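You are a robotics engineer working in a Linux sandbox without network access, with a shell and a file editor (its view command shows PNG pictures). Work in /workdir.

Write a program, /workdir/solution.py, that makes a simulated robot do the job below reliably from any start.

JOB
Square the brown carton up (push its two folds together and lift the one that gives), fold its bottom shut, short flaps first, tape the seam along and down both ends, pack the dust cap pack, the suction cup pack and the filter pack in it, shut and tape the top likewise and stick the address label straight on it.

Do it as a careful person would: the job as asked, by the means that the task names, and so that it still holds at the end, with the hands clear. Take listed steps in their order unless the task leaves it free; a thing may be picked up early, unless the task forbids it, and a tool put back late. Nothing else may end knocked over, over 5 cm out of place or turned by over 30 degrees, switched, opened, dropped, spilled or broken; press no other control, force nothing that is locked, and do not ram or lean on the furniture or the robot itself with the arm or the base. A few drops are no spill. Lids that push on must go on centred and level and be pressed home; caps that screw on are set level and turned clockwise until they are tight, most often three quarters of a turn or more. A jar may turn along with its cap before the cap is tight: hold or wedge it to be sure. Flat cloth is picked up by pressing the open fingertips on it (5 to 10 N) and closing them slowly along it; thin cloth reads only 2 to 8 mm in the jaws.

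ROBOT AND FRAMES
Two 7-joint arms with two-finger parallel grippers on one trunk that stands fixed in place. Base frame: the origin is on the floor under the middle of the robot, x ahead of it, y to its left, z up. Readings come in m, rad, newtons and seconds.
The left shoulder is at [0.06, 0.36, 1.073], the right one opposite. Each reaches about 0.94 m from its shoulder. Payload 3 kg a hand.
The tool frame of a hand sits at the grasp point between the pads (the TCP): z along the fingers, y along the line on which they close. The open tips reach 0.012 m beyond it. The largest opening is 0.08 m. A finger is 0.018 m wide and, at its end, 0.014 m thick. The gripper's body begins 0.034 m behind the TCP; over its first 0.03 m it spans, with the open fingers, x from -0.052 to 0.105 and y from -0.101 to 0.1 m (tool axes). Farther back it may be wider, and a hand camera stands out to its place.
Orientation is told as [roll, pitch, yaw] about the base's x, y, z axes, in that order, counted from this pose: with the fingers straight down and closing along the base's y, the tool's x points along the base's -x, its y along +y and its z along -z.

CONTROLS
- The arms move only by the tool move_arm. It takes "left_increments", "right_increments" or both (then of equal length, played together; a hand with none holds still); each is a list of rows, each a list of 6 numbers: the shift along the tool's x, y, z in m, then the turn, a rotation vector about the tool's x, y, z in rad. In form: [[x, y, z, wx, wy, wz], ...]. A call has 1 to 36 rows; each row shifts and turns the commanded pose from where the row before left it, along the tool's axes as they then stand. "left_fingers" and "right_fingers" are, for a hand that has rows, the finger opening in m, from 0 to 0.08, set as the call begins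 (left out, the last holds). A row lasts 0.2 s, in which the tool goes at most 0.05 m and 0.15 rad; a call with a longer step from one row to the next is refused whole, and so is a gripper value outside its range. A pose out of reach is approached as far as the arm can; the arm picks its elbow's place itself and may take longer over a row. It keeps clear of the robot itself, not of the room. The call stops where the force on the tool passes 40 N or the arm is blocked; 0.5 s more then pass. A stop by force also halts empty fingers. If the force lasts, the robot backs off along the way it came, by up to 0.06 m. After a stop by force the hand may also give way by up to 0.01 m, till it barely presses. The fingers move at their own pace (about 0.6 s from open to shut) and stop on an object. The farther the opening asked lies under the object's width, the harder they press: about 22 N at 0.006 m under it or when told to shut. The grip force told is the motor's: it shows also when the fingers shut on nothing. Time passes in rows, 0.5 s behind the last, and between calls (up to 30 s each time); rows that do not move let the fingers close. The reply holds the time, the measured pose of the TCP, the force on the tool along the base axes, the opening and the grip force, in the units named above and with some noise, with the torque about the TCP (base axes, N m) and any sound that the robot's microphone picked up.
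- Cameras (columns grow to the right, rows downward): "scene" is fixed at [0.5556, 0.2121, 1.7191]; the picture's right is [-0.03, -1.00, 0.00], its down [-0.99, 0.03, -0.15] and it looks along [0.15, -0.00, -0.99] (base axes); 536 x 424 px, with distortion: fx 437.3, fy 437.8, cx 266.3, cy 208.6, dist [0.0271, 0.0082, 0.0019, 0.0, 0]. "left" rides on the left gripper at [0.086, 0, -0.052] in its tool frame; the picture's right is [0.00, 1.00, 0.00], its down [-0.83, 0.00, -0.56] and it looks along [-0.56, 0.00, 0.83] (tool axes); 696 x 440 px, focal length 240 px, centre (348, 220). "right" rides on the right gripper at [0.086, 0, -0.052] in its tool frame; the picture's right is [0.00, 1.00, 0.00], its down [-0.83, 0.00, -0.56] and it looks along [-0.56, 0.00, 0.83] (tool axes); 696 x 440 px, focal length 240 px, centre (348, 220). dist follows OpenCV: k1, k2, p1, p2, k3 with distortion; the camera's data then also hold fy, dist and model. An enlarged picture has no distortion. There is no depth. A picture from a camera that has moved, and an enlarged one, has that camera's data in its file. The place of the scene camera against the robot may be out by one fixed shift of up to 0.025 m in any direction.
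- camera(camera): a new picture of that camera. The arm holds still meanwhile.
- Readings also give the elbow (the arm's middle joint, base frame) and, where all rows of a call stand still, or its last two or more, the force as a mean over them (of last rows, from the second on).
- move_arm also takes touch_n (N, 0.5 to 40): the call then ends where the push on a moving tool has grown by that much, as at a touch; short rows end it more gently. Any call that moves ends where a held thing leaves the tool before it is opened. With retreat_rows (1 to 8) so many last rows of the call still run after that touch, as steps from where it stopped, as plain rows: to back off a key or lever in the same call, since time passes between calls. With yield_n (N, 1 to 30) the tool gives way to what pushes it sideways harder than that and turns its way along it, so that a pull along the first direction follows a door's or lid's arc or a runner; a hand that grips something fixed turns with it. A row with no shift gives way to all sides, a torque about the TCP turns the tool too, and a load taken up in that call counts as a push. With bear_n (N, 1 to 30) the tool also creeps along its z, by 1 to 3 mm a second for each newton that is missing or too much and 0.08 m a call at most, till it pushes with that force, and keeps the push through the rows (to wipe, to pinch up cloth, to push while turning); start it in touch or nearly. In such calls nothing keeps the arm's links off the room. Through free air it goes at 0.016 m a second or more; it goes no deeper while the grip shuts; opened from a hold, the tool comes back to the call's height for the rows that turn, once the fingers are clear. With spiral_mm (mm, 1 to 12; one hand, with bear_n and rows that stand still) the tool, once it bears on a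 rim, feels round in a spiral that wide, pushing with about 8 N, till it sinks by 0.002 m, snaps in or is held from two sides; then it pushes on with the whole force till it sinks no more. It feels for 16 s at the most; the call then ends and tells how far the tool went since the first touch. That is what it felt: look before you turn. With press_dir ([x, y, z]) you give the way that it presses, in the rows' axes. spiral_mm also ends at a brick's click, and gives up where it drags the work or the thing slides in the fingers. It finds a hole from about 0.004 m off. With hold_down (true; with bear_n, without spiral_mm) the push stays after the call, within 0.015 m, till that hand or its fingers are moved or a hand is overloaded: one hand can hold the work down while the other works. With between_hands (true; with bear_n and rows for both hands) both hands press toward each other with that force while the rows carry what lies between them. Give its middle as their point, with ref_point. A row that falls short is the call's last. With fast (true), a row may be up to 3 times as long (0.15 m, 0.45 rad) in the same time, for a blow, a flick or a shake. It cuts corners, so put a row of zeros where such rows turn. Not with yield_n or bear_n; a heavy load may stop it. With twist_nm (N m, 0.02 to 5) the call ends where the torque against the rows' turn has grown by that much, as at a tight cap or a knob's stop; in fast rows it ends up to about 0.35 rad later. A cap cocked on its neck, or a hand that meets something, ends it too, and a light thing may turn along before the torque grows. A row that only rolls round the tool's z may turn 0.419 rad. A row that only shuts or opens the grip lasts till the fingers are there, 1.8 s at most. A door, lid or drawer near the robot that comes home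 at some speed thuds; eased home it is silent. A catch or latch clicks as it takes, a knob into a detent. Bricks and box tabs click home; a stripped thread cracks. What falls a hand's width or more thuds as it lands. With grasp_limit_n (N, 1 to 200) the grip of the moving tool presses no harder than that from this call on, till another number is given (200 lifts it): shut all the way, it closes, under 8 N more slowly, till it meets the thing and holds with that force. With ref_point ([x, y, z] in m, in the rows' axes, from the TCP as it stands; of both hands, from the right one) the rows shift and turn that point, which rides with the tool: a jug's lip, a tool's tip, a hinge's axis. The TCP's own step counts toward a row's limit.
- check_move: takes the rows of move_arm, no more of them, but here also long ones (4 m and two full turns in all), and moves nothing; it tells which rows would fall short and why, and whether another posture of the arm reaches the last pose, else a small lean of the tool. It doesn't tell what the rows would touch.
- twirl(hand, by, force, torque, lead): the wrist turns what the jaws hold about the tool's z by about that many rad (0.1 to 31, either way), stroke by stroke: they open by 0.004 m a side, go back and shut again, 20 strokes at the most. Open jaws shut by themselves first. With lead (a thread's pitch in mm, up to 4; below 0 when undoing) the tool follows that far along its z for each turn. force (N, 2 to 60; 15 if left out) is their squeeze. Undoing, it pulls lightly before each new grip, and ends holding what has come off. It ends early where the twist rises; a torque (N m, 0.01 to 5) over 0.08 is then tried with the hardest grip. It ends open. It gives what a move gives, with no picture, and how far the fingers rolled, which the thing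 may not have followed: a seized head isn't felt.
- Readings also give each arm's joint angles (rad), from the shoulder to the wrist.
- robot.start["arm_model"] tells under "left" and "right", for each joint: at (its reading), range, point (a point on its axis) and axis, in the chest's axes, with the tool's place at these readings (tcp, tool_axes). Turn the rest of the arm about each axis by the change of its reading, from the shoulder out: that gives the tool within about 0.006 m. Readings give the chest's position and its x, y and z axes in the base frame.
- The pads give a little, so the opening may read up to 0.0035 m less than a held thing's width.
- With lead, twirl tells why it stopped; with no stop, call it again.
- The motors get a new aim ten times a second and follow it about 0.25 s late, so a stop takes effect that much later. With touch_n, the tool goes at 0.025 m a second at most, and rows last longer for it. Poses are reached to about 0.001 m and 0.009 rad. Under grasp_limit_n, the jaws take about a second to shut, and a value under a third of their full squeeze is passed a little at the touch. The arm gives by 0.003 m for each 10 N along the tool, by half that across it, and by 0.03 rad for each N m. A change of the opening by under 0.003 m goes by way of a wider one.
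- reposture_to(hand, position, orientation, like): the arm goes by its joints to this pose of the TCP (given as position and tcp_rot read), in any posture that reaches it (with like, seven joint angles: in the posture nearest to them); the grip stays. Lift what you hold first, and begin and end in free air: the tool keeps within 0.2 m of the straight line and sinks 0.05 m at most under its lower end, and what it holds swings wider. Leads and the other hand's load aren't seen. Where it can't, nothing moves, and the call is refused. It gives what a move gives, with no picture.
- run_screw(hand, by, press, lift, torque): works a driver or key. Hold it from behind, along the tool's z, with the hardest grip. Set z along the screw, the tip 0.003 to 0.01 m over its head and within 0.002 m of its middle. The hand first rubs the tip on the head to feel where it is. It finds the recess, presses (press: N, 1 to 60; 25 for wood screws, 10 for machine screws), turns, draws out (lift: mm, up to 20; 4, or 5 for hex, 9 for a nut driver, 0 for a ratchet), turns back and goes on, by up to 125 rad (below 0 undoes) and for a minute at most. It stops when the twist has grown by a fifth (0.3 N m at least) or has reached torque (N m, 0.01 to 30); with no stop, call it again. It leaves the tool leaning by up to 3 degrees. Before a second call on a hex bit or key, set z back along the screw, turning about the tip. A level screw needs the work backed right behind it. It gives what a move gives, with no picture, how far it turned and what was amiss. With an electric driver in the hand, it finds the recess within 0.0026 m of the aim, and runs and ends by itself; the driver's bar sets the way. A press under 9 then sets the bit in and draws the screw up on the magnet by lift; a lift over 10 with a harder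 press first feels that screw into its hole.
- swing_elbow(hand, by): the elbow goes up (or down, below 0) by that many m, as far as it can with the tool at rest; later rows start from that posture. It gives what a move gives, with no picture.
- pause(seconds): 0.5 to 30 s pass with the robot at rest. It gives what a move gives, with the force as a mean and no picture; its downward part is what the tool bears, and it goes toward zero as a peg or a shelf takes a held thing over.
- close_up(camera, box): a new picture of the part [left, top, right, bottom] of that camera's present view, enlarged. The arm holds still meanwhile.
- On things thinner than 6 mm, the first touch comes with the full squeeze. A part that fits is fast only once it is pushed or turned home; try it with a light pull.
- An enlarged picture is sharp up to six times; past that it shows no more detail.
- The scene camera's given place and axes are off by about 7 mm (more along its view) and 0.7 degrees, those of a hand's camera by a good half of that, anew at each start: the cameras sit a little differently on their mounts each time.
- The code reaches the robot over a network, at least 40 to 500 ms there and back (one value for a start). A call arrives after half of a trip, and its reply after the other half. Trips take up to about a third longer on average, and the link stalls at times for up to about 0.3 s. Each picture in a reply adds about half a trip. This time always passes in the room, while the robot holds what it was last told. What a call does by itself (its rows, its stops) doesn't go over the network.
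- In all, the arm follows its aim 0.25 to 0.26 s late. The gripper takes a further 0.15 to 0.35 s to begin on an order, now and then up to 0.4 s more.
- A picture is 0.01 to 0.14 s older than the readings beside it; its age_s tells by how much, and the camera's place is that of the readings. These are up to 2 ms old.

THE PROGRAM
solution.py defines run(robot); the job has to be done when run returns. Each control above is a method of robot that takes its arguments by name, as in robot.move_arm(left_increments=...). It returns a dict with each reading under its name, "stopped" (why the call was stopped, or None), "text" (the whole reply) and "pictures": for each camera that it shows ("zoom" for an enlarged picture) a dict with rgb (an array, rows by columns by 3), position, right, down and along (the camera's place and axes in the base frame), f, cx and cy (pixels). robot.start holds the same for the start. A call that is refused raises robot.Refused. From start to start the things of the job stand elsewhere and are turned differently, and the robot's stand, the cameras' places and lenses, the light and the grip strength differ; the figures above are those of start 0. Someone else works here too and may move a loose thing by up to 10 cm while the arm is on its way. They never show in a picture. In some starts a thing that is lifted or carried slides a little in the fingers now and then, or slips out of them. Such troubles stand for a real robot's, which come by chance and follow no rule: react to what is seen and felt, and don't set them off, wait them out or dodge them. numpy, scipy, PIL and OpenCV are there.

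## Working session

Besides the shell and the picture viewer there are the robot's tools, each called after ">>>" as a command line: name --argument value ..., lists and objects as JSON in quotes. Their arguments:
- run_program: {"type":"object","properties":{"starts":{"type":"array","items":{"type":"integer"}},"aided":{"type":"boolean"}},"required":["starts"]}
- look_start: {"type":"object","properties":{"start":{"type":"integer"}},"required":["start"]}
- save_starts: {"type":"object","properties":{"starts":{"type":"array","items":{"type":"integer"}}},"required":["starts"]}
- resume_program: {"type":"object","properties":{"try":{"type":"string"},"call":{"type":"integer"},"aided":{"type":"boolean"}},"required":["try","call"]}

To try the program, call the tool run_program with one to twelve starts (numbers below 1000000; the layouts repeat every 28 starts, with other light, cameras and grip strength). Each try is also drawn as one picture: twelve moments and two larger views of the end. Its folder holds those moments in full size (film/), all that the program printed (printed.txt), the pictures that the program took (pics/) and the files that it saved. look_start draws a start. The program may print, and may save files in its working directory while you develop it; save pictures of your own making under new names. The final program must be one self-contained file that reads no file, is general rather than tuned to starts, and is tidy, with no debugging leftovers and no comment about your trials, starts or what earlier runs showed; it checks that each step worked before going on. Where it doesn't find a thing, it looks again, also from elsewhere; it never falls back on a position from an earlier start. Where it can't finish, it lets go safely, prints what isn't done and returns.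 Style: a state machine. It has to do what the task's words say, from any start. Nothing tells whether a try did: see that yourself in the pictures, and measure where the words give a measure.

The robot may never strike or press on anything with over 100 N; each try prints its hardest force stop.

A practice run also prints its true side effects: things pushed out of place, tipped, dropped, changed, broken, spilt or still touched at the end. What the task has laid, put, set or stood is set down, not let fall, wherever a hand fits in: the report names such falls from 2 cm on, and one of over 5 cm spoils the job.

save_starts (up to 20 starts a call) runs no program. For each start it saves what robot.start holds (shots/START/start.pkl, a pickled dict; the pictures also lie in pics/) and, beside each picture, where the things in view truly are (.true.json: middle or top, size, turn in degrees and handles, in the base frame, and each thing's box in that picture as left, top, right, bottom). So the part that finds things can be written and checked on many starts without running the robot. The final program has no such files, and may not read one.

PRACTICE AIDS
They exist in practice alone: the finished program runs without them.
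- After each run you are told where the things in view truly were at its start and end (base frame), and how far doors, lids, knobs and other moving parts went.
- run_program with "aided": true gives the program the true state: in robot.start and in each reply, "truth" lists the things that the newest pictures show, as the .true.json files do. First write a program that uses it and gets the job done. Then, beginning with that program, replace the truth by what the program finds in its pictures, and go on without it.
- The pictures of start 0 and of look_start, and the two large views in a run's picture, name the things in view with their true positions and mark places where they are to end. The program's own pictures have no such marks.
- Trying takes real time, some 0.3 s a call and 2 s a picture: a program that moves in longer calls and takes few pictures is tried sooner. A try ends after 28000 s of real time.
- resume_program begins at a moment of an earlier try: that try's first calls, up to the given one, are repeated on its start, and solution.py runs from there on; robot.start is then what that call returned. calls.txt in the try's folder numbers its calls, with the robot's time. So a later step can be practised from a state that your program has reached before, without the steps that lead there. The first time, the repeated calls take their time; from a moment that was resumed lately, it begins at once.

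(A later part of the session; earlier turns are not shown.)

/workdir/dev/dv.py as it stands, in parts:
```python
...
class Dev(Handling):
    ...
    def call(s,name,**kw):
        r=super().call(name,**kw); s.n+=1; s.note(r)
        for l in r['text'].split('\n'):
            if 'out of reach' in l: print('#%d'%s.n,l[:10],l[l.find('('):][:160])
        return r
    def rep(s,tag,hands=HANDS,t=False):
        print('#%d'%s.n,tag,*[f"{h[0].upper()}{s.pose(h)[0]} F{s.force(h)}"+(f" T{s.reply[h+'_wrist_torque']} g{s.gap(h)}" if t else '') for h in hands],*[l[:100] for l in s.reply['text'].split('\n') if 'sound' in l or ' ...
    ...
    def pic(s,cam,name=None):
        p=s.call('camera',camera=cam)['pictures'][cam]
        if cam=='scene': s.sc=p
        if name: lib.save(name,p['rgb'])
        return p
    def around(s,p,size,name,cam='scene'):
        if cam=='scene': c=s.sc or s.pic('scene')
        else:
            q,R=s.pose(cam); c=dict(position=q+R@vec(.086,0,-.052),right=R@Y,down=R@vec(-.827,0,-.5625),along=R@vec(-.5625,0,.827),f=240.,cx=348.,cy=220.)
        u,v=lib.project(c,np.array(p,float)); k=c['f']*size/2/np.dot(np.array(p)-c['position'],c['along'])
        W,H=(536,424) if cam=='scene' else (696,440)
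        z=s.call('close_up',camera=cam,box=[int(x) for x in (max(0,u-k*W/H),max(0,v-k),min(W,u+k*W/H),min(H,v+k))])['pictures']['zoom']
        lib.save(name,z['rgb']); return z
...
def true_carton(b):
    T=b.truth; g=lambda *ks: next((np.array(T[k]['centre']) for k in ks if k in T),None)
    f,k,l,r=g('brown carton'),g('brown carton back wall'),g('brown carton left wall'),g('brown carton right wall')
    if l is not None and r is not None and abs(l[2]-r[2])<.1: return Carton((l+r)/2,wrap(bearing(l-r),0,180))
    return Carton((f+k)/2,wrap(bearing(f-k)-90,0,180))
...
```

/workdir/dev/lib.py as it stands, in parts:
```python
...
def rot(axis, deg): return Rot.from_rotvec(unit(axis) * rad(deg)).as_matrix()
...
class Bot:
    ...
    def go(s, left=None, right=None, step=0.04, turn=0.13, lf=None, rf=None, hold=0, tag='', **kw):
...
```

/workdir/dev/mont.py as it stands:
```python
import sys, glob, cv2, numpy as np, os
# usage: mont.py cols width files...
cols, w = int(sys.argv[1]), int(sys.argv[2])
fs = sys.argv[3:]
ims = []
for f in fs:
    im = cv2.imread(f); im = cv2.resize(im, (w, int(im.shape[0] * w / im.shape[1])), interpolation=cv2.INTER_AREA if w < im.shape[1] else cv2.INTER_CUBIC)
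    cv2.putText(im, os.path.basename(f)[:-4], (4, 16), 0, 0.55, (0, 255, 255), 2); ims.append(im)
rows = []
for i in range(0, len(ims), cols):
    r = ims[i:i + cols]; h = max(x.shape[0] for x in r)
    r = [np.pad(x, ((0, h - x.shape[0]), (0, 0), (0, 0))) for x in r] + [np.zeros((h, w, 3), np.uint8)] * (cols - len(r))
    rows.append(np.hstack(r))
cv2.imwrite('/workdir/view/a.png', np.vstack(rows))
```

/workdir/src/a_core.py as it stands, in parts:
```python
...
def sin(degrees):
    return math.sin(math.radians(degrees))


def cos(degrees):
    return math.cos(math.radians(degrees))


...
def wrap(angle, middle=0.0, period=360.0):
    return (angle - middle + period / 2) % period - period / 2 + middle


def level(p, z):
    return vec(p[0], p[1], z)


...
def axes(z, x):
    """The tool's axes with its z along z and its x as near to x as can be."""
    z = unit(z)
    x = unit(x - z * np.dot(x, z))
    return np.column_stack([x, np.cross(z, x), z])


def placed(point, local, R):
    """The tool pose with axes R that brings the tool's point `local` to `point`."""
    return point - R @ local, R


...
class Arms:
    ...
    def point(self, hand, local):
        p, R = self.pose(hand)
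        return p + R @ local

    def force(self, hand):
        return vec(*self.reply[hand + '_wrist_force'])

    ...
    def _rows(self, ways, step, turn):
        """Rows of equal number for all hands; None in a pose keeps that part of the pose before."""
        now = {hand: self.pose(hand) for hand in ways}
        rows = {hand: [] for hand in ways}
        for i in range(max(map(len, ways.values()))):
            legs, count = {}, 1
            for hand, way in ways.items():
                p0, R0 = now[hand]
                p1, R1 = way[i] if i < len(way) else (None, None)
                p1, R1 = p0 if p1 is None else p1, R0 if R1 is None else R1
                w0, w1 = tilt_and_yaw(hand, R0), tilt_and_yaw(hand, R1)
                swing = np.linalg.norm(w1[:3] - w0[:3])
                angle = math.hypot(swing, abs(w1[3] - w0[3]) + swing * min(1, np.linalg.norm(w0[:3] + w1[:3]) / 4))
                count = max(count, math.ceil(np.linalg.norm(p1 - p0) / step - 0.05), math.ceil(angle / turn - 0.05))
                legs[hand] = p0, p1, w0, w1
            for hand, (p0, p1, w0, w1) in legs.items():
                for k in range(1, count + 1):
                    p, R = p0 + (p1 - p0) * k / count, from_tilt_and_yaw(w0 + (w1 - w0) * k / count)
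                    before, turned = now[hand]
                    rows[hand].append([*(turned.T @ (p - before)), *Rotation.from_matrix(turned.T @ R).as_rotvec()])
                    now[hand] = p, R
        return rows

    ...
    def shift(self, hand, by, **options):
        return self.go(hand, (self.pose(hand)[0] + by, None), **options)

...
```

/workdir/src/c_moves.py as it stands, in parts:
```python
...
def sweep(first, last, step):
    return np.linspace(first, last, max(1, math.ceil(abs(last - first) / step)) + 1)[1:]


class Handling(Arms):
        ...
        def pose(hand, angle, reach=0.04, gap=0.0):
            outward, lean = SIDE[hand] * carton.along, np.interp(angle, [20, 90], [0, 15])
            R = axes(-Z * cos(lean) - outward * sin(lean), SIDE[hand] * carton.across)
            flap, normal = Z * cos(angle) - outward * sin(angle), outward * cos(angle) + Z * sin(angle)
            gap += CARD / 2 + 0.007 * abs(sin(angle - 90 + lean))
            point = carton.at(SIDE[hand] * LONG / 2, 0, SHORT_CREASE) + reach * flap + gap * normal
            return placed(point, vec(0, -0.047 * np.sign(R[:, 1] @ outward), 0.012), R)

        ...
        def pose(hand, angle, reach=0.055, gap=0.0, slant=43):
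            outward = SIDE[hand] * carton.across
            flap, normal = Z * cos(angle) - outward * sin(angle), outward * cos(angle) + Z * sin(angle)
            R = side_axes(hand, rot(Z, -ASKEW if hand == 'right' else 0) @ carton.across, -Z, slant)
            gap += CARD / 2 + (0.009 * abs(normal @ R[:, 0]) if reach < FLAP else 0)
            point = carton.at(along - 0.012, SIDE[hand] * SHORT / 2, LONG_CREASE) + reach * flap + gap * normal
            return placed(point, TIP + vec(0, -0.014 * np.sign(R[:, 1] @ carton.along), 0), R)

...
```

View /workdir/view/a.png

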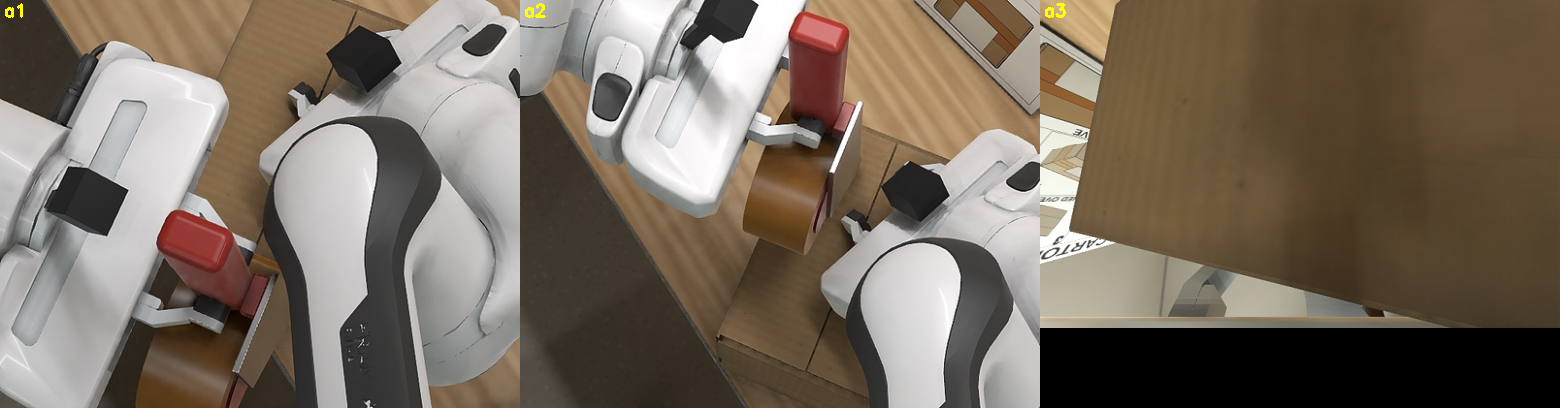

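View /workdir/start0/pics/000_scene.png

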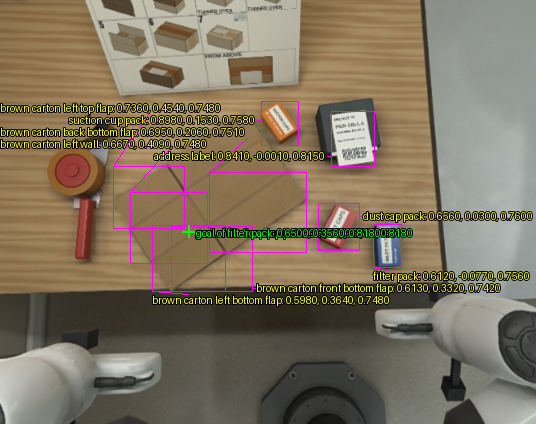

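```bash
cd /workdir; cat dev/tape1.py; echo ------; cat dev/tape2.py; echo -----; cat runs/029_start10/printed.txt | cut -c1-220; ls runs/029_start10 runs/028_start10 runs/030_start10; grep -l "rip" runs/*/printed.txt
```

```text
import sys; sys.path.insert(0,'/workdir/dev')
from dv import *
@dev
def run(b):
    b.pic('scene')
    K=vec(.6395,.2015,.864); n=heading(4.6); a=np.cross(Z,n); top=0.9145
    c=vec(0.723,0.649,0.769); u=heading(-2); v=np.cross(Z,u)
    gp=c-0.045*u-0.019*v
    b.go('left',(level(gp,.95),down(-2)),(level(gp,.8),None),fingers=0.05); b.go('left',(level(gp,.77),None))
    b.grip('left',0.0,8); b.rep('grip',['left'],True)
    b.shift('left',0.1*Z,step=0.02)
    ROLLER=vec(-0.1866,-0.038,0.0)
    def G(s,z,lean,side=0):
        return placed(level(K+s*n+side*a,z),ROLLER,rot(a,lean)@axes(-a,Z))
    def rep(s):
        r=b.point('left',ROLLER)-level(K,top)
        print('#%d'%b.n,s,vec(r@n,r@a,r[2]),b.force('left')-F0,b.reply['left_wrist_torque'],b.gap('left'),b.force('right'),*[l[:100] for l in b.reply['text'].split('\n') if 'sound' in l or 'hear' in l])
    b.go('left',(vec(0.55,0.5,1.03),None),G(-0.17,top-0.04,-15,0.15),G(-0.17,top-0.05,-15),turn=0.1)
    b.go('left',G(-0.134,top-0.05,-15),hold=8); F0=b.force('left'); rep('near')
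    b.shift('left',0.02*n,step=0.001,touch_n=2); rep('touch')
    b.shift('left',0*n,hold=8,bear_n=4,press=n); rep('press')
    for i in range(3):
        b.shift('left',0.015*Z,step=0.003,hold=3,bear_n=4,press=n); rep('up')
    b.around(K-0.11*n,0.3,'a1'); b.pic('left','a2'); b.pic('right','a3'); b.ang()
    print([t for k,t in b.truth.items() if 'tape' in k])
------
import sys; sys.path.insert(0,'/workdir/dev')
from dv import *
@dev
def run(b):
    b.shift('left',0.1*Z-0.1*X); b.pic('left')
    b.pic('scene'); C=true_carton(b); top=0.9145; a=C.across; print(C.middle,C.yaw)
    way=take_gun2(b); n=way*C.along; RO=vec(-0.1866 if way>0 else -0.2166,-0.032*way,0)
    def G(s,z,lean,side=0):
        return placed(level(C.middle+s*n+side*a,top+z),RO,rot(a,way*lean)@axes(-a,Z))
    F0=b.force('left')
    def rep(s):
        r=b.point('left',RO)-level(C.middle,top); F=b.force('left')-F0; Fr=b.force('right'); snd=[l[:100] for l in b.reply['text'].split('\n') if 'hear' in l]
        b.pic('scene'); T=b.truth; c=true_carton(b).middle-C.middle
        print('#%d'%b.n,s,vec(r@n,r@a,r[2]),vec(F@n,F@a,F[2]).round(1),round(np.dot(b.reply['left_wrist_torque'],a),2),vec(Fr@n,Fr@a,Fr[2]).round(1),[T['brown carton %s flap'%k]['now'] for k in ('back bottom','front bottom')],vec(c@n,c@a),*snd)
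    b.shift('right',0*n,hold=6,bear_n=10,press=-Z)
    b.shift('right',0.035*n,step=0.004,hold=3,bear_n=10,press=-Z); b.shift('right',0*n,hold=6,bear_n=13,press=-Z,hold_down=True)
    b.go('left',(vec(0.55,0.5,1.03),None),G(-0.17,-0.03,-15,0.15),G(-0.17,-0.05,-15),turn=0.1)
    b.go('left',G(-0.134,-0.05,-15),hold=8); F0=b.force('left'); rep('near')
    b.go('left',G(-0.124,-0.05,-15),step=0.002)
    b.shift('left',0*n,hold=8,bear_n=4,press=n); rep('press')
    b.shift('left',0.048*Z,step=0.003,bear_n=4,press=n); rep('up')
    s0=(b.point('left',RO)-C.middle)@n
    b.go('left',*[G(-0.114-(-0.114-s0)*cos(t),0.011*sin(t),-15+t/6) for t in sweep(0,90,15)],G(-0.105,0.011,0),step=0.003); rep('edge')
    b.shift('left',0.02*n,step=0.003,hold=3,bear_n=6,press=-Z); rep('on top')
    b.around(C.middle-0.08*n+0.05*Z,0.3,'a1')
    b.shift('right',-0.05*a,step=0.004,bear_n=8,press=-Z); b.shift('right',0*n,hold=6,bear_n=12,press=-Z,hold_down=True); rep('aside')
    for i in range(3):
        b.shift('left',0.063*n,step=0.005,bear_n=6,press=-Z); rep('top')
    b.around(C.at(0,0,0.05),0.35,'a2'); b.pic('right','a3'); print(b.reply['left_joint angles'],b.reply['right_joint angles'])
-----
#4 grip L[0.6769 0.6316 0.7686] F[-0.4 -0.3  0.5] T[0.02, 0.24, 0.04] g0.022
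#8 near [-0.1326  0.0001 -0.048 ] [0. 0. 0.] [-0.03, -0.01, 0.01] 0.022 [-1.2 -0.7 14.4]
#9 touch [-0.1211  0.0015 -0.0508] [0.2 1.1 0.6] [-0.04, 0.0, -0.03] 0.022 [ 0.7 -0.5  4.9]
#10 press [-0.1204  0.0014 -0.0524] [-2.9 -0.2 -1.2] [-0.03, 0.48, -0.06] 0.022 [ 1.4 -0.6  5.3]
#11 up [-0.1199  0.0006 -0.0381] [-2.8  0.7 -1.1] [-0.06, 0.67, -0.03] 0.022 [1.1 0.7 5.6] heard: rip
#12 up [-0.1198  0.0005 -0.0233] [-3.3 -0.2  0.3] [0.0, 0.62, -0.05] 0.022 [2.9 0.  4.6]
#13 up [-0.1195  0.0007 -0.0082] [-2.9  0.2 -0.2] [-0.06, 0.66, -0.06] 0.022 [2.1 0.5 5.4] heard: rip
#16  bbf=87.5 btf=-0.4 fbf=87.8 ftf=2.0 lbf=89.6 ltf=0.0 lw=89.2 rbf=89.6 rtf=1.0 b[0.635, 0.279, 0.864] b[0.646, 0.125, 0.864] l[0.752, 0.211, 0.864] r[0.529, 0.193, 0.864] -175.0 90
[{'name': 'red tape gun', 'centre': [0.433, 0.186, 1.03], 'size': [0.307, 0.125, 0.058], 'yaw': 3.0, 'tilt': 90, 'foot_top_z': [0.866, 1.194], 'handles': [[0.427, 0.186, 1.125]]}]
calls 16
runs/028_start10:
a1.png
a2.png
a3.png
calls.txt
film
film.png
pics
printed.txt
solution.py

runs/029_start10:
a1.png
a2.png
a3.png
calls.txt
film
film.png
pics
printed.txt
solution.py

runs/030_start10:
calls.txt
film
film.png
pics
printed.txt
solution.py
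zz.png
runs/003_start2/printed.txt
runs/013_start13/printed.txt
runs/014_start13/printed.txt
runs/029_start10/printed.txt
runs/036_start10/printed.txt
```

```bash
cd /workdir; cat runs/036_start10/printed.txt | cut -c1-200; grep -n "press\|near\|up'" runs/036_start10/solution.py; python3 dev/mont.py 3 520 runs/029_start10/a1.png runs/029_start10/a2.png runs/029_start10/a3.png runs/036_start10/a*.png; tail -5 runs/047_start10/calls.txt
```

```text
#2 over L[0.6776 0.6276 0.9506] F[-1.  0.  1.] T[0.02, 0.0, -0.01] g0.0495
    None None None
#4 low L[0.6792 0.6332 0.8032] F[-0.3 -0.5 -0.4] T[-0.03, 0.0, -0.01] g0.0495
    [0.723, 0.649, 0.769] -2.0 0
#6 at L[0.6763 0.6327 0.7686] F[ 0.  -0.2  0.1] T[-0.02, -0.01, -0.04] g0.0495
    [0.723, 0.649, 0.769] -2.0 0
#8 grip L[0.6763 0.6324 0.7689] F[ 0.9  0.2 -0.2] T[0.07, -0.09, -0.01] g0.022
    [0.724, 0.648, 0.769] -2.0 0
#10 up L[0.6759 0.6319 0.8662] F[ 0.1  1.1 -3.7] T[-0.08, 0.28, 0.0] g0.022
    [0.723, 0.647, 0.866] -2.0 1
calls 10
12:    b.grip('left',0.0,8); A('grip'); b.shift('left',0.1*Z,step=0.02); A('up','a3')
128 306.7 s camera
129 310.1 s move_arm
130 310.4 s camera
131 310.7 s close_up
132 311.0 s camera
```

View /workdir/view/a.png

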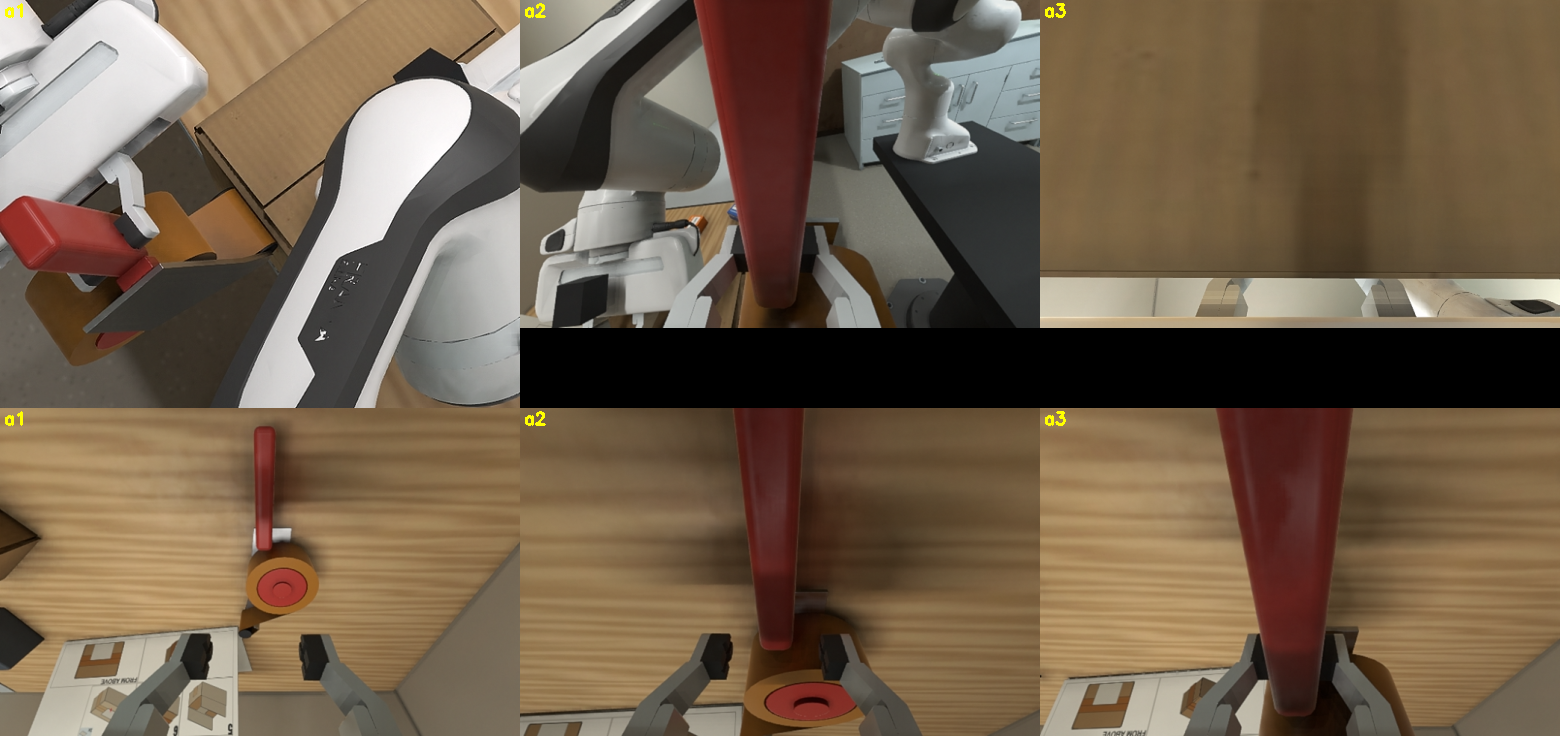

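View /workdir/runs/047_start10/film.png

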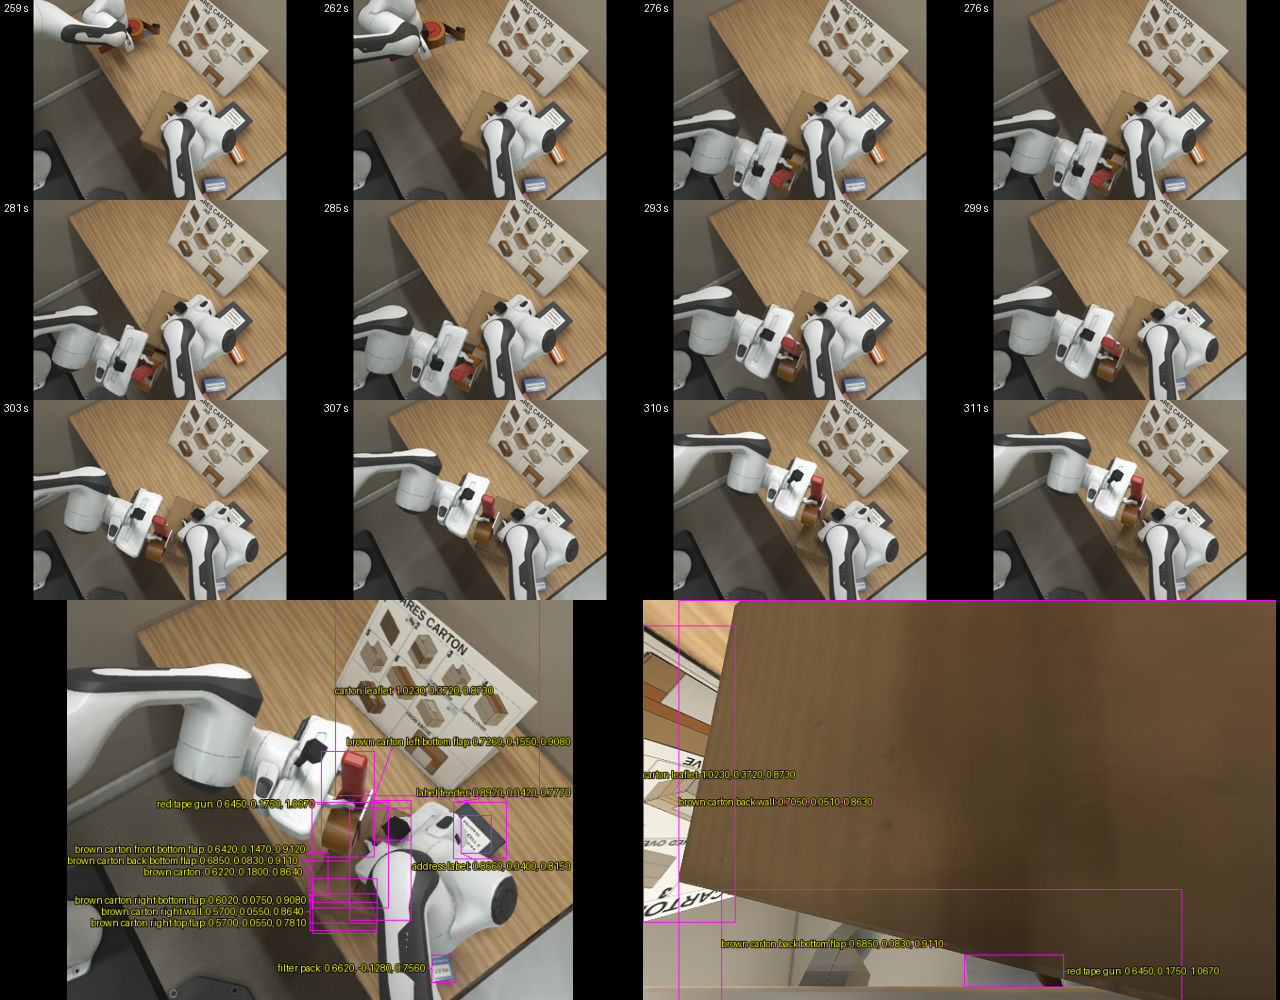

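```bash
cd /workdir; python3 - <<'E'
import re
s=open('dev/dv.py').read()
s=s.replace("""            if 'out of reach' in l: print('#%d'%s.n,l[:10],l[l.find('('):][:160])
""","""            if 'out of reach' in l: print('#%d'%s.n,l[:10],l[l.find('('):][:160])
            if 'heard' in l: print('   #%d'%s.n,l[:80])
""")
open('dev/dv.py','w').write(s)
E
cat > solution.py <<'E'
import sys; sys.path.insert(0,'/workdir/dev')
from dv import *
@dev
def run(b):
    b.pic('scene'); C=true_carton(b); top=0.9145; a=C.across; print(C.middle,C.yaw)
    way=1; n=way*C.along; RO=ROLLER
    def G(s,z,lean,side=0):
        return placed(level(C.middle+s*n+side*a,top+z),RO,rot(a,way*lean)@axes(-a,Z))
    F0=b.force('left')
    def rep(s):
        r=b.point('left',RO)-level(C.middle,top); F=b.force('left')-F0; Fr=b.force('right')
        b.pic('scene'); T=b.truth; c=true_carton(b).middle-C.middle
        print('#%d'%b.n,s,vec(r@n,r@a,r[2]),vec(F@n,F@a,F[2]).round(1),round(np.dot(b.reply['left_wrist_torque'],a),2),vec(Fr@n,Fr@a,Fr[2]).round(1),[T['brown carton %s flap'%k]['now'] for k in ('back bottom','front bottom')],vec(c@n,c@a))
    b.around(C.middle-0.15*n+0.02*Z,0.2,'a0')
    b.go('left',G(-0.124,-0.05,-15),step=0.002)
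    b.shift('left',0*n,hold=12,bear_n=4,press=n); rep('press4')
    b.shift('left',0.012*Z,step=0.003,hold=3,bear_n=4,press=n); rep('up')
    b.around(C.middle-0.15*n+0.02*Z,0.2,'a1')
    b.shift('left',0*n,hold=12,bear_n=6,press=n); rep('press6')
    b.shift('left',0.012*Z,step=0.003,hold=3,bear_n=6,press=n); rep('up')
    b.shift('left',-0.03*n,step=0.003,hold=3); rep('away')
    b.around(C.middle-0.15*n+0.02*Z,0.2,'a2')
    print(b.reply['text'])
E
```

```text
(no output)
```

>>> resume_program --try "047" --call 110 --aided true

```text
refused: try: one of 035_start10, 036_start10, 037_start10, 038_start10, 039_start10, 040_start10, 042_start10, 043_start10, 044_start10, 045_start10, 046_start10, 047_start10
```

>>> resume_program --try "047_start10" --call 110 --aided true

```text
start 10: the program ran to its end; ended at 295 s after 15 calls; force stops 0; side effects: spares carton back bottom is still touched; spares carton front bottom is still touched; tape gun is still touched; picture: runs/048_start10/film.png
truly, at the start (base frame, m): dust cap pack middle [0.645, 0.002, 0.76], turned -34.0 degrees; brown carton inside top [0.602, 0.356, 0.818], turned -89.0 degrees; suction cup pack middle [0.82, -0.082, 0.758], turned 80.0 degrees; filter pack middle [0.662, -0.128, 0.756], turned 153.0 degrees; address label middle [0.866, 0.04, 0.815], turned -85.0 degrees; brown carton left bottom flap middle [0.561, 0.391, 0.748], turned to 0.0 degrees (shut 90.0, open 0.0); brown carton left wall middle [0.644, 0.392, 0.748], turned to 2.0 degrees (shut 90.0, open 0.0); brown carton front bottom flap middle [0.558, 0.356, 0.742], turned to 0.0 degrees (shut 90.0, open 0.0); brown carton left top flap middle [0.726, 0.393, 0.748], turned to 0.0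 degrees (shut 90.0, open 0.0); brown carton front top flap middle [0.73, 0.358, 0.742], turned to 0.0 degrees (shut 90.0, open 0.0); brown carton back bottom flap middle [0.56, 0.206, 0.751], turned to 0.0 degrees (shut 90.0, open 0.0); brown carton back wall middle [0.646, 0.207, 0.751], turned to 178.0 degrees (shut 90.0, open 0.0); brown carton right bottom flap middle [0.564, 0.171, 0.744], turned to -0.0 degrees (shut 90.0, open 0.0); brown carton right wall middle [0.647, 0.172, 0.744], turned to 2.0 degrees (shut 90.0, open 0.0); brown carton back top flap middle [0.732, 0.208, 0.751], turned to 0.0 degrees (shut 90.0, open 0.0); brown carton right top flap middle [0.729, 0.173, 0.744], turned to -0.0 degrees (shut 90.0, open 0.0)
truly, at the end (base frame, m): brown carton middle [0.586, 0.233, 0.864], turned -147.0 degrees; dust cap pack middle [0.58, -0.169, 0.76], turned 90.0 degrees; suction cup pack middle [0.82, -0.082, 0.758], turned 80.0 degrees; filter pack middle [0.662, -0.128, 0.756], turned 153.0 degrees; address label middle [0.866, 0.04, 0.815], turned -85.0 degrees; brown carton left bottom flap middle [0.69, 0.208, 0.908], turned to 90.0 degrees (shut 90.0, open 0.0); brown carton back bottom flap middle [0.65, 0.136, 0.912], turned to 90.3 degrees (shut 90.0, open 0.0); red tape gun middle [0.433, 0.04, 1.019], turned 32.0 degrees; brown carton front bottom flap middle [0.607, 0.201, 0.912], turned to 90.3 degrees (shut 90.0, open 0.0); brown carton back wall middle [0.671, 0.104, 0.864], turned to 89.7 degrees (shut 90.0, open 0.0); brown carton right bottom flap middle [0.567, 0.129, 0.908], turned to 90.0 degrees (shut 90.0, open 0.0); brown carton right wall middle [0.535, 0.108, 0.864], turned to 90.3 degrees (shut 90.0, open 0.0); brown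 carton right top flap middle [0.535, 0.108, 0.781], turned to 1.0 degrees (shut 90.0, open 0.0); label feeder middle [0.892, 0.042, 0.777], turned -85.0 degrees; carton leaflet middle [1.023, 0.372, 0.873], turned -84.0 degrees
truly, parts that move: brown carton left bottom flap turns from 90 (shut) to 0 (open) degrees: 0 at the start, 0 to 90 on the way, 90 at the end; brown carton left wall turns from 90 (shut) to 0 (open) degrees: 2 at the start, 2 to 90.3 on the way, 90.3 at the end; brown carton front bottom flap turns from 90 (shut) to 0 (open) degrees: 0 at the start, 0 to 90.3 on the way, 90.3 at the end; brown carton left top flap turns from 90 (shut) to 0 (open) degrees: 0 at the start, 0 to 0 on the way, 0 at the end; brown carton front top flap turns from 90 (shut) to 0 (open) degrees: 0 at the start, 0 to 0 on the way, 0 at the end; brown carton back bottom flap turns from 90 (shut) to 0 (open) degrees: 0 at the start, 0 to 90.3 on the way, 90.3 at the end; brown carton back wall turns from 90 (shut) to 0 (open) degrees: 178 at the start, 89.7 to 178 on the way, 89.7 at the end; brown carton right bottom flap turns from 90 (shut) to 0 (open) degrees: -0 at the start, -0 to 90 on the way, 90 at the end
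[0.6285 0.168  0.864 ] 33.120687218732
   #4 heard: rip
#5 press4 [-0.1239 -0.0019 -0.0517] [-4.9 -0.   0.2] 0.62 [-0.7 -1.4 12.6] [90.3, 90.3] [0. 0.]
   #6 heard: rip
#7 up [-0.1238 -0.0015 -0.041 ] [-4.2  0.5  0.5] 0.57 [ 1.4 -1.  12.5] [90.3, 90.3] [0. 0.]
#10 press6 [-0.1233 -0.0018 -0.0412] [-5.9  0.4  0.6] 0.87 [-0.4 -1.2 13.1] [90.3, 90.3] [0.0003 0.0004]
#12 up [-0.1227 -0.0013 -0.0297] [-5.7  1.  -0.2] 0.89 [ 0.5 -0.8 12.9] [90.3, 90.3] [0.0007 0.0001]
#14 away [-0.1464 -0.0003 -0.0274] [-0.   0.5  0.5] -0.02 [ 0.3 -1.  12.7] [90.3, 90.3] [0.0003 0.0004]
time_s: 294.0
left_position: [0.4389, 0.0444, 1.0587]
left_tcp_rot: [-1.577, 1.305, 0.571]
left_wrist_force: [0.2, 0.5, -3.9]
left_mean force: [0.27, -0.09, -4.36]
left_wrist_torque: [-0.01, -0.03, 0.0]
left_finger_gap: 0.0219
left_grip_force: 33.8
left_joint angles: [-0.222, -0.408, 0.829, 2.801, 2.684, 1.124, 0.271]
left_elbow: [0.0018, 0.2817, 1.3846]
right_position: [0.6722, 0.1896, 0.928]
right_tcp_rot: [-0.005, -0.819, 1.705]
right_wrist_force: [0.8, -0.7, 12.7]
right_mean force: [0.62, -0.7, 12.69]
right_still pressing with: 13
right_wrist_torque: [0.03, 0.09, -0.03]
right_finger_gap: 0.0496
right_grip_force: 0.0
right_joint angles: [0.216, 1.018, 0.649, 1.246, 0.34, 0.67, -1.438]
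right_elbow: [0.343, -0.2474, 1.1842]
left joints allow a turn about the tool's z of: [4.363, -1.92]
chest position: [-0.0002, -0.0002, 1.0729]
chest axes: [[1.0, 0.0, 0.0002], [0.0, 1.0, 0.0001], [-0.0002, -0.0001, 1.0]]
calls 15
```

```bash
cd /workdir; python3 dev/mont.py 3 520 runs/048_start10/a[012].png
```

```text
(no output)
```

View /workdir/view/a.png

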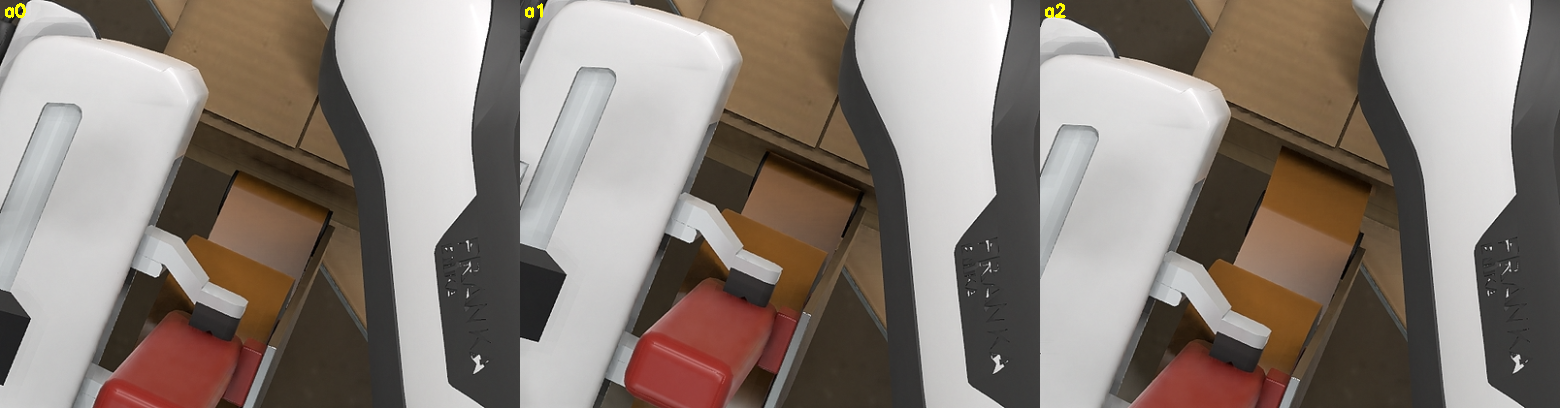

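```bash
cd /workdir; cat > dev/tp.py <<'E'
from dv import *
def setup(b,C=None,top=0.9145):
    if C is None: b.pic('scene'); C=true_carton(b)
    a=C.across; n=C.along; RO=ROLLER
    def G(s,z,lean,side=0):
        return placed(level(C.middle+s*n+side*a,top+z),RO,rot(a,lean)@axes(-a,Z))
    F0=vec(0,0,-4.3)
    def rep(s):
        r=b.point('left',RO)-level(C.middle,top); F=vec(*b.reply.get('left_mean force',b.force('left')))-F0; Fr=b.force('right'); tq=np.dot(b.reply['left_wrist_torque'],a); R=b.pose('left')[1]
        b.pic('scene'); T=b.truth; c=true_carton(b); d=c.middle-C.middle
        print('#%d'%b.n,s,(1000*vec(r@n,r@a,r[2])).round(0),'lean',round(math.degrees(math.atan2(R[:,0]@n,R[2,0]))),vec(F@n,F@a,F[2]).round(1),round(tq,2),vec(Fr@n,Fr@a,Fr[2]).round(1),[T['brown carton %s flap'%k]['now'] for k in ('back bottom','front bottom')],(1000*vec(d@n,d@a)).round(0),round(c.yaw-C.yaw,1))
    return C,a,n,G,rep
E
cat > solution.py <<'E'
import sys; sys.path.insert(0,'/workdir/dev')
from tp import *
@dev
def run(b):
    C,a,n,G,rep=setup(b); RO=ROLLER
    b.go('left',G(-0.124,-0.05,-15),step=0.002)
    b.shift('left',0*n,hold=12,bear_n=5.5,press=n); rep('press')
    b.shift('left',0.046*Z,step=0.003,bear_n=5.5,press=n); rep('up')
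    s0=(b.point('left',RO)-C.middle)@n
    b.go('left',*[G(-0.112-(-0.112-s0)*cos(t),-0.002+0.012*sin(t),-15) for t in sweep(0,90,15)],G(-0.105,0.010,-15),step=0.003); rep('edge')
    b.shift('left',0.012*n,step=0.003,hold=6,bear_n=9,press=-Z,hold_down=True); rep('on top')
    b.around(C.middle-0.08*n+0.05*Z,0.3,'a1')
    b.shift('right',0.025*Z,step=0.005); rep('lifted'); b.shift('right',-0.065*a,step=0.02); b.shift('right',-0.021*Z,step=0.004); b.shift('right',0*Z,hold=8,bear_n=14,press=-Z,hold_down=True); rep('aside')
    z=(b.point('left',RO))[2]-0.9145
    b.go('left',G(-0.03,z,5),step=0.005,turn=0.03,bear_n=7,press=-Z); rep('top')
    b.go('left',G(0.04,z,25),step=0.005,turn=0.03,bear_n=7,press=-Z); rep('top')
    b.go('left',G(0.108,z,45),step=0.005,turn=0.03,bear_n=7,press=-Z); rep('top')
    b.around(C.at(0,0,0.05),0.35,'a2'); print(b.reply['left_joint angles'],b.reply['right_joint angles'])
E
```

```text
(no output)
```

>>> resume_program --try "047_start10" --call 110 --aided true

```text
start 10: the program ran to its end; ended at 347 s after 29 calls; force stops 0; side effects: spares carton back bottom is still touched; tape gun is still touched; picture: runs/049_start10/film.png
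truly, at the start (base frame, m): dust cap pack middle [0.645, 0.002, 0.76], turned -34.0 degrees; brown carton inside top [0.602, 0.356, 0.818], turned -89.0 degrees; suction cup pack middle [0.82, -0.082, 0.758], turned 80.0 degrees; filter pack middle [0.662, -0.128, 0.756], turned 153.0 degrees; address label middle [0.866, 0.04, 0.815], turned -85.0 degrees; brown carton left bottom flap middle [0.561, 0.391, 0.748], turned to 0.0 degrees (shut 90.0, open 0.0); brown carton left wall middle [0.644, 0.392, 0.748], turned to 2.0 degrees (shut 90.0, open 0.0); brown carton front bottom flap middle [0.558, 0.356, 0.742], turned to 0.0 degrees (shut 90.0, open 0.0); brown carton left top flap middle [0.726, 0.393, 0.748], turned to 0.0 degrees (shut 90.0, open 0.0); brown carton front top flap middle [0.73, 0.358, 0.742], turned to 0.0 degrees (shut 90.0, open 0.0); brown carton back bottom flap middle [0.56, 0.206, 0.751], turned to 0.0 degrees (shut 90.0, open 0.0); brown carton back wall middle [0.646, 0.207, 0.751], turned to 178.0 degrees (shut 90.0, open 0.0); brown carton right bottom flap middle [0.564, 0.171, 0.744], turned to -0.0 degrees (shut 90.0, open 0.0); brown carton right wall middle [0.647, 0.172, 0.744], turned to 2.0 degrees (shut 90.0, open 0.0); brown carton back top flap middle [0.732, 0.208, 0.751], turned to 0.0 degrees (shut 90.0, open 0.0); brown carton right top flap middle [0.729, 0.173, 0.744], turned to -0.0 degrees (shut 90.0, open 0.0)
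truly, at the end (base frame, m): brown carton middle [0.589, 0.233, 0.864], turned -148.0 degrees; dust cap pack middle [0.58, -0.169, 0.76], turned 90.0 degrees; suction cup pack middle [0.82, -0.082, 0.758], turned 80.0 degrees; filter pack middle [0.662, -0.128, 0.756], turned 153.0 degrees; address label middle [0.866, 0.04, 0.815], turned -85.0 degrees; brown carton back bottom flap middle [0.651, 0.135, 0.912], turned to 90.3 degrees (shut 90.0, open 0.0); red tape gun middle [0.7, 0.215, 1.026], turned -146.0 degrees; brown carton left bottom flap middle [0.693, 0.207, 0.908], turned to 90.0 degrees (shut 90.0, open 0.0); brown carton back wall middle [0.672, 0.103, 0.864], turned to 89.8 degrees (shut 90.0, open 0.0); brown carton left wall middle [0.725, 0.227, 0.864], turned to 90.2 degrees (shut 90.0, open 0.0); brown carton front bottom flap middle [0.61, 0.2, 0.912], turned to 90.1 degrees (shut 90.0, open 0.0); brown carton right bottom flap middle [0.568, 0.129, 0.908], turned to 90.0 degrees (shut 90.0, open 0.0); brown carton back top flap middle [0.671, 0.104, 0.778], turned to 1.8 degrees (shut 90.0, open 0.0); brown carton left top flap middle [0.725, 0.227, 0.781], turned to 0.0 degrees (shut 90.0, open 0.0); brown carton right wall middle [0.536, 0.108, 0.864], turned to 90.2 degrees (shut 90.0, open 0.0); brown carton right top flap middle [0.536, 0.109, 0.781], turned to 0.9 degrees (shut 90.0, open 0.0)
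truly, parts that move: brown carton left bottom flap turns from 90 (shut) to 0 (open) degrees: 0 at the start, 0 to 90 on the way, 90 at the end; brown carton left wall turns from 90 (shut) to 0 (open) degrees: 2 at the start, 2 to 90.3 on the way, 90.2 at the end; brown carton front bottom flap turns from 90 (shut) to 0 (open) degrees: 0 at the start, 0 to 90.3 on the way, 90.1 at the end; brown carton left top flap turns from 90 (shut) to 0 (open) degrees: 0 at the start, 0 to 0 on the way, 0 at the end; brown carton front top flap turns from 90 (shut) to 0 (open) degrees: 0 at the start, 0 to 0 on the way, 0 at the end; brown carton back bottom flap turns from 90 (shut) to 0 (open) degrees: 0 at the start, 0 to 90.3 on the way, 90.3 at the end; brown carton back wall turns from 90 (shut) to 0 (open) degrees: 178 at the start, 89.7 to 178 on the way, 89.8 at the end; brown carton right bottom flap turns from 90 (shut) to 0 (open) degrees: -0 at the start, -0 to 90 on the way, 90 at the end
   #3 heard: rip
#4 press [-124.   -2.  -52.] lean -14 [-3.7 -0.   0.5] 0.68 [-0.7 -1.4 12.5] [90.3, 90.3] [0. 0.] 0.0
   #5 heard: rip, rip
#6 up [-117.   -1.   -4.] lean -15 [-0.   0.1  0.5] -0.0 [ 0.3 -1.4 12.6] [90.3, 90.3] [0. 0.] -0.2
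#8 edge [-106.    0.    9.] lean -15 [-0.3  0.1  0.1] -0.01 [ 0.4 -1.  11.9] [90.3, 90.3] [0. 0.] -0.2
   #9 heard: rip
#10 on top [-90.  -1.   2.] lean -16 [-0.8  0.1  9. ] -0.58 [-0.5 -0.9 13.9] [90.3, 90.3] [0. 0.] -0.2
#13 lifted [-90.  -1.   2.] lean -16 [-0.3 -1.4  9.8] -0.73 [0.4 0.  0.6] [90.3, 90.3] [ 0. -0.] -0.1
#17 aside [-90.  -2.   2.] lean -16 [-0.  -1.   8.8] -0.75 [ 1.1  1.5 13.2] [90.3, 90.3] [ 0. -1.] -0.4
   #18 heard: rip, rip, rip
#19 top [-34.   1.   2.] lean 6 [-0.9 -0.3 11.7] 0.01 [-0.6 -1.1 13.7] [90.3, 90.3] [ 0. -1.] 0.0
   #20 heard: rip, snap
#24 left hand  (row 24: joint 5, 7 at its end (1 is at the shoulder); short by 0.0 m and 0.017 rad)
#25 left hand  (row 1: joint 5, 7 at its end (1 is at the shoulder); short by 0.001 m and 0.035 rad)
#26 top [-58.   3.  35.] lean 80 [-0.2 -0.3  0.1] -0.24 [ 0.  -0.1 14.8] [90.3, 90.1] [ 1. -2.] -0.9
#27 left hand  (row 1: joint 5, 7 at its end (1 is at the shoulder); short by 0.004 m and 0.017 rad)
#28 top [-58.   2.  36.] lean 80 [ 0.5 -0.9 -0.2] -0.24 [ 0.  -0.7 14.7] [90.3, 90.1] [ 1. -2.] -0.9
[1.15, 1.278, -1.388, 2.135, 2.857, 1.901, -3.648] [0.124, 1.021, 0.654, 1.23, 0.339, 0.754, -1.489]
calls 29
```

```bash
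cd /workdir; python3 - <<'E'
s=open('src/a_core.py').read()
s=s.replace("""                swing = np.linalg.norm(w1[:3] - w0[:3])
""","""                if np.trace(R0.T @ R1) > 1:
                    w1[3] = wrap(w1[3], w0[3], 2 * math.pi)
                swing = np.linalg.norm(w1[:3] - w0[:3])
""")
open('src/a_core.py','w').write(s)
E
sed -i 's/RO=ROLLER$/RO=vec(-0.1776,-0.0337,0); b.RO=RO/' dev/tp.py
cat > solution.py <<'E'
import sys; sys.path.insert(0,'/workdir/dev')
from tp import *
@dev
def run(b):
    C,a,n,G,rep=setup(b); RO=b.RO; rep('at')
    b.go('left',G(0.04,0.011,25),step=0.005,turn=0.03,bear_n=7,press=-Z); rep('top')
    b.go('left',G(0.108,0.011,45),step=0.005,turn=0.03,bear_n=7,press=-Z); rep('top')
    b.around(C.at(0,0,0.05),0.35,'a1'); print(b.reply['left_joint angles'],b.reply['right_joint angles'])
    for t in (30,60,90):
        b.go('left',*[G(0.112+0.012*sin(u),-0.003+0.014*cos(u),45+u/9) for u in sweep(t-30,t,10)],step=0.003); rep('edge')
    b.shift('left',0*n,hold=6,bear_n=5,press=-n); rep('press')
    for i in range(3):
        b.shift('left',-0.02*Z,step=0.003,bear_n=5,press=-n); rep('down')
    print(b.reply['left_joint angles']); b.around(C.at(0.1,0,0.0),0.3,'a2')
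E
grep -n "" runs/049_start10/calls.txt | tail -14
```

```text
126:126 300.1 s move_arm
127:127 300.3 s camera
128:128 306.4 s move_arm
129:129 306.6 s camera
130:130 314.7 s move_arm
131:131 322.6 s move_arm
132:132 330.5 s move_arm
133:133 338.4 s move_arm
134:134 344.0 s move_arm
135:135 344.9 s move_arm
136:136 345.1 s camera
137:137 346.2 s move_arm
138:138 346.4 s camera
139:139 346.7 s close_up
```

>>> resume_program --try "049_start10" --call 129 --aided true

```text
start 10: the program ran to its end; ended at 338 s after 22 calls; force stops 0; side effects: spares carton back bottom is still touched; tape gun is still touched; picture: runs/050_start10/film.png
truly, at the start (base frame, m): dust cap pack middle [0.645, 0.002, 0.76], turned -34.0 degrees; brown carton inside top [0.602, 0.356, 0.818], turned -89.0 degrees; suction cup pack middle [0.82, -0.082, 0.758], turned 80.0 degrees; filter pack middle [0.662, -0.128, 0.756], turned 153.0 degrees; address label middle [0.866, 0.04, 0.815], turned -85.0 degrees; brown carton left bottom flap middle [0.561, 0.391, 0.748], turned to 0.0 degrees (shut 90.0, open 0.0); brown carton left wall middle [0.644, 0.392, 0.748], turned to 2.0 degrees (shut 90.0, open 0.0); brown carton front bottom flap middle [0.558, 0.356, 0.742], turned to 0.0 degrees (shut 90.0, open 0.0); brown carton left top flap middle [0.726, 0.393, 0.748], turned to 0.0 degrees (shut 90.0, open 0.0); brown carton front top flap middle [0.73, 0.358, 0.742], turned to 0.0 degrees (shut 90.0, open 0.0); brown carton back bottom flap middle [0.56, 0.206, 0.751], turned to 0.0 degrees (shut 90.0, open 0.0); brown carton back wall middle [0.646, 0.207, 0.751], turned to 178.0 degrees (shut 90.0, open 0.0); brown carton right bottom flap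 middle [0.564, 0.171, 0.744], turned to -0.0 degrees (shut 90.0, open 0.0); brown carton right wall middle [0.647, 0.172, 0.744], turned to 2.0 degrees (shut 90.0, open 0.0); brown carton back top flap middle [0.732, 0.208, 0.751], turned to 0.0 degrees (shut 90.0, open 0.0); brown carton right top flap middle [0.729, 0.173, 0.744], turned to -0.0 degrees (shut 90.0, open 0.0)
truly, at the end (base frame, m): brown carton middle [0.587, 0.231, 0.864], turned -147.0 degrees; dust cap pack middle [0.58, -0.169, 0.76], turned 90.0 degrees; brown carton inside top [0.629, 0.166, 0.906], turned -147.0 degrees; suction cup pack middle [0.82, -0.082, 0.758], turned 80.0 degrees; filter pack middle [0.662, -0.128, 0.756], turned 153.0 degrees; address label middle [0.866, 0.04, 0.815], turned -85.0 degrees; brown carton back bottom flap middle [0.651, 0.134, 0.912], turned to 90.3 degrees (shut 90.0, open 0.0); red tape gun middle [0.804, 0.282, 0.973], turned -147.0 degrees; brown carton left bottom flap middle [0.691, 0.207, 0.908], turned to 90.0 degrees (shut 90.0, open 0.0); brown carton back wall middle [0.671, 0.102, 0.864], turned to 89.7 degrees (shut 90.0, open 0.0); brown carton left wall middle [0.723, 0.228, 0.864], turned to 90.3 degrees (shut 90.0, open 0.0); brown carton front bottom flap middle [0.608, 0.199, 0.912], turned to 90.3 degrees (shut 90.0, open 0.0); brown carton right bottom flap middle [0.567, 0.127, 0.908], turned to 90.0 degrees (shut 90.0, open 0.0); brown carton back top flap middle [0.671, 0.103, 0.778], turned to 1.0 degrees (shut 90.0, open 0.0); brown carton right wall middle [0.535, 0.106, 0.864], turned to 90.3 degrees (shut 90.0, open 0.0); brown carton right top flap middle [0.536, 0.106, 0.781], turned to 1.0 degrees (shut 90.0, open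 0.0)
truly, parts that move: brown carton left bottom flap turns from 90 (shut) to 0 (open) degrees: 0 at the start, 0 to 90 on the way, 90 at the end; brown carton left wall turns from 90 (shut) to 0 (open) degrees: 2 at the start, 2 to 90.3 on the way, 90.3 at the end; brown carton front bottom flap turns from 90 (shut) to 0 (open) degrees: 0 at the start, 0 to 90.3 on the way, 90.3 at the end; brown carton left top flap turns from 90 (shut) to 0 (open) degrees: 0 at the start, 0 to 0 on the way, 0 at the end; brown carton front top flap turns from 90 (shut) to 0 (open) degrees: 0 at the start, 0 to 0 on the way, 0 at the end; brown carton back bottom flap turns from 90 (shut) to 0 (open) degrees: 0 at the start, 0 to 90.3 on the way, 90.3 at the end; brown carton back wall turns from 90 (shut) to 0 (open) degrees: 178 at the start, 89.7 to 178 on the way, 89.7 at the end; brown carton right bottom flap turns from 90 (shut) to 0 (open) degrees: -0 at the start, -0 to 90 on the way, 90 at the end
#2 at [-31.   2.  11.] lean 6 [-0.7 -0.2 11.7] 0.0 [-1.   0.1 13.9] [90.3, 90.3] [0. 0.] 0.0
   #3 heard: rip, rip, rip
#4 top [36.  2. 11.] lean 26 [-1.5  0.3  9.8] 0.41 [-1.2 -0.9 15.3] [90.3, 90.3] [0. 0.] 0.0
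   #5 heard: rip, rip, rip, rip
#6 top [108.  -0.  10.] lean 45 [-0.6 -0.3  6.8] 0.56 [-1.7 -0.3 15. ] [90.3, 90.3] [0. 0.] 0.0
[-0.447, 0.559, 0.426, 1.714, 1.735, 1.049, 1.595] [0.126, 1.021, 0.654, 1.227, 0.339, 0.756, -1.489]
#9 edge [120.   0.   6.] lean 47 [-0.2 -0.3 -0.5] -0.22 [-0.8 -0.5 14.1] [90.3, 90.3] [0. 0.] 0.0
#11 edge [122.  -0.   4.] lean 52 [ 0.4 -0.6 -0.3] -0.23 [-0.9 -0.3 14.4] [90.3, 90.3] [0. 0.] 0.0
#13 edge [126.   1.  -3.] lean 55 [ 2.1 -0.6  1.8] -0.45 [-0.7  0.4 13.8] [90.3, 90.3] [0. 0.] 0.0
   #14 heard: rip
#15 press [126.   0.  -5.] lean 54 [4.2 0.1 1.6] -0.74 [-1.3 -0.2 15.3] [90.3, 90.3] [0. 0.] 0.0
   #16 heard: rip
#17 down [126.   0. -25.] lean 54 [ 5.6 -0.3  1.6] -0.87 [-1.6 -1.3 14.9] [90.3, 90.3] [0. 0.] 0.0
   #18 heard: rip
#19 down [125.   1. -45.] lean 54 [ 4.2 -0.1  0.9] -0.87 [-2.  -0.6 15.8] [90.3, 90.3] [0. 0.] 0.0
#21 down [125.   1. -66.] lean 54 [ 6.  -0.2  0.5] -0.89 [-1.8 -1.3 14.2] [90.3, 90.3] [-0.  0.] -0.1
[-0.424, 0.815, 0.387, 1.532, 1.681, 1.077, 1.684]
calls 22
```

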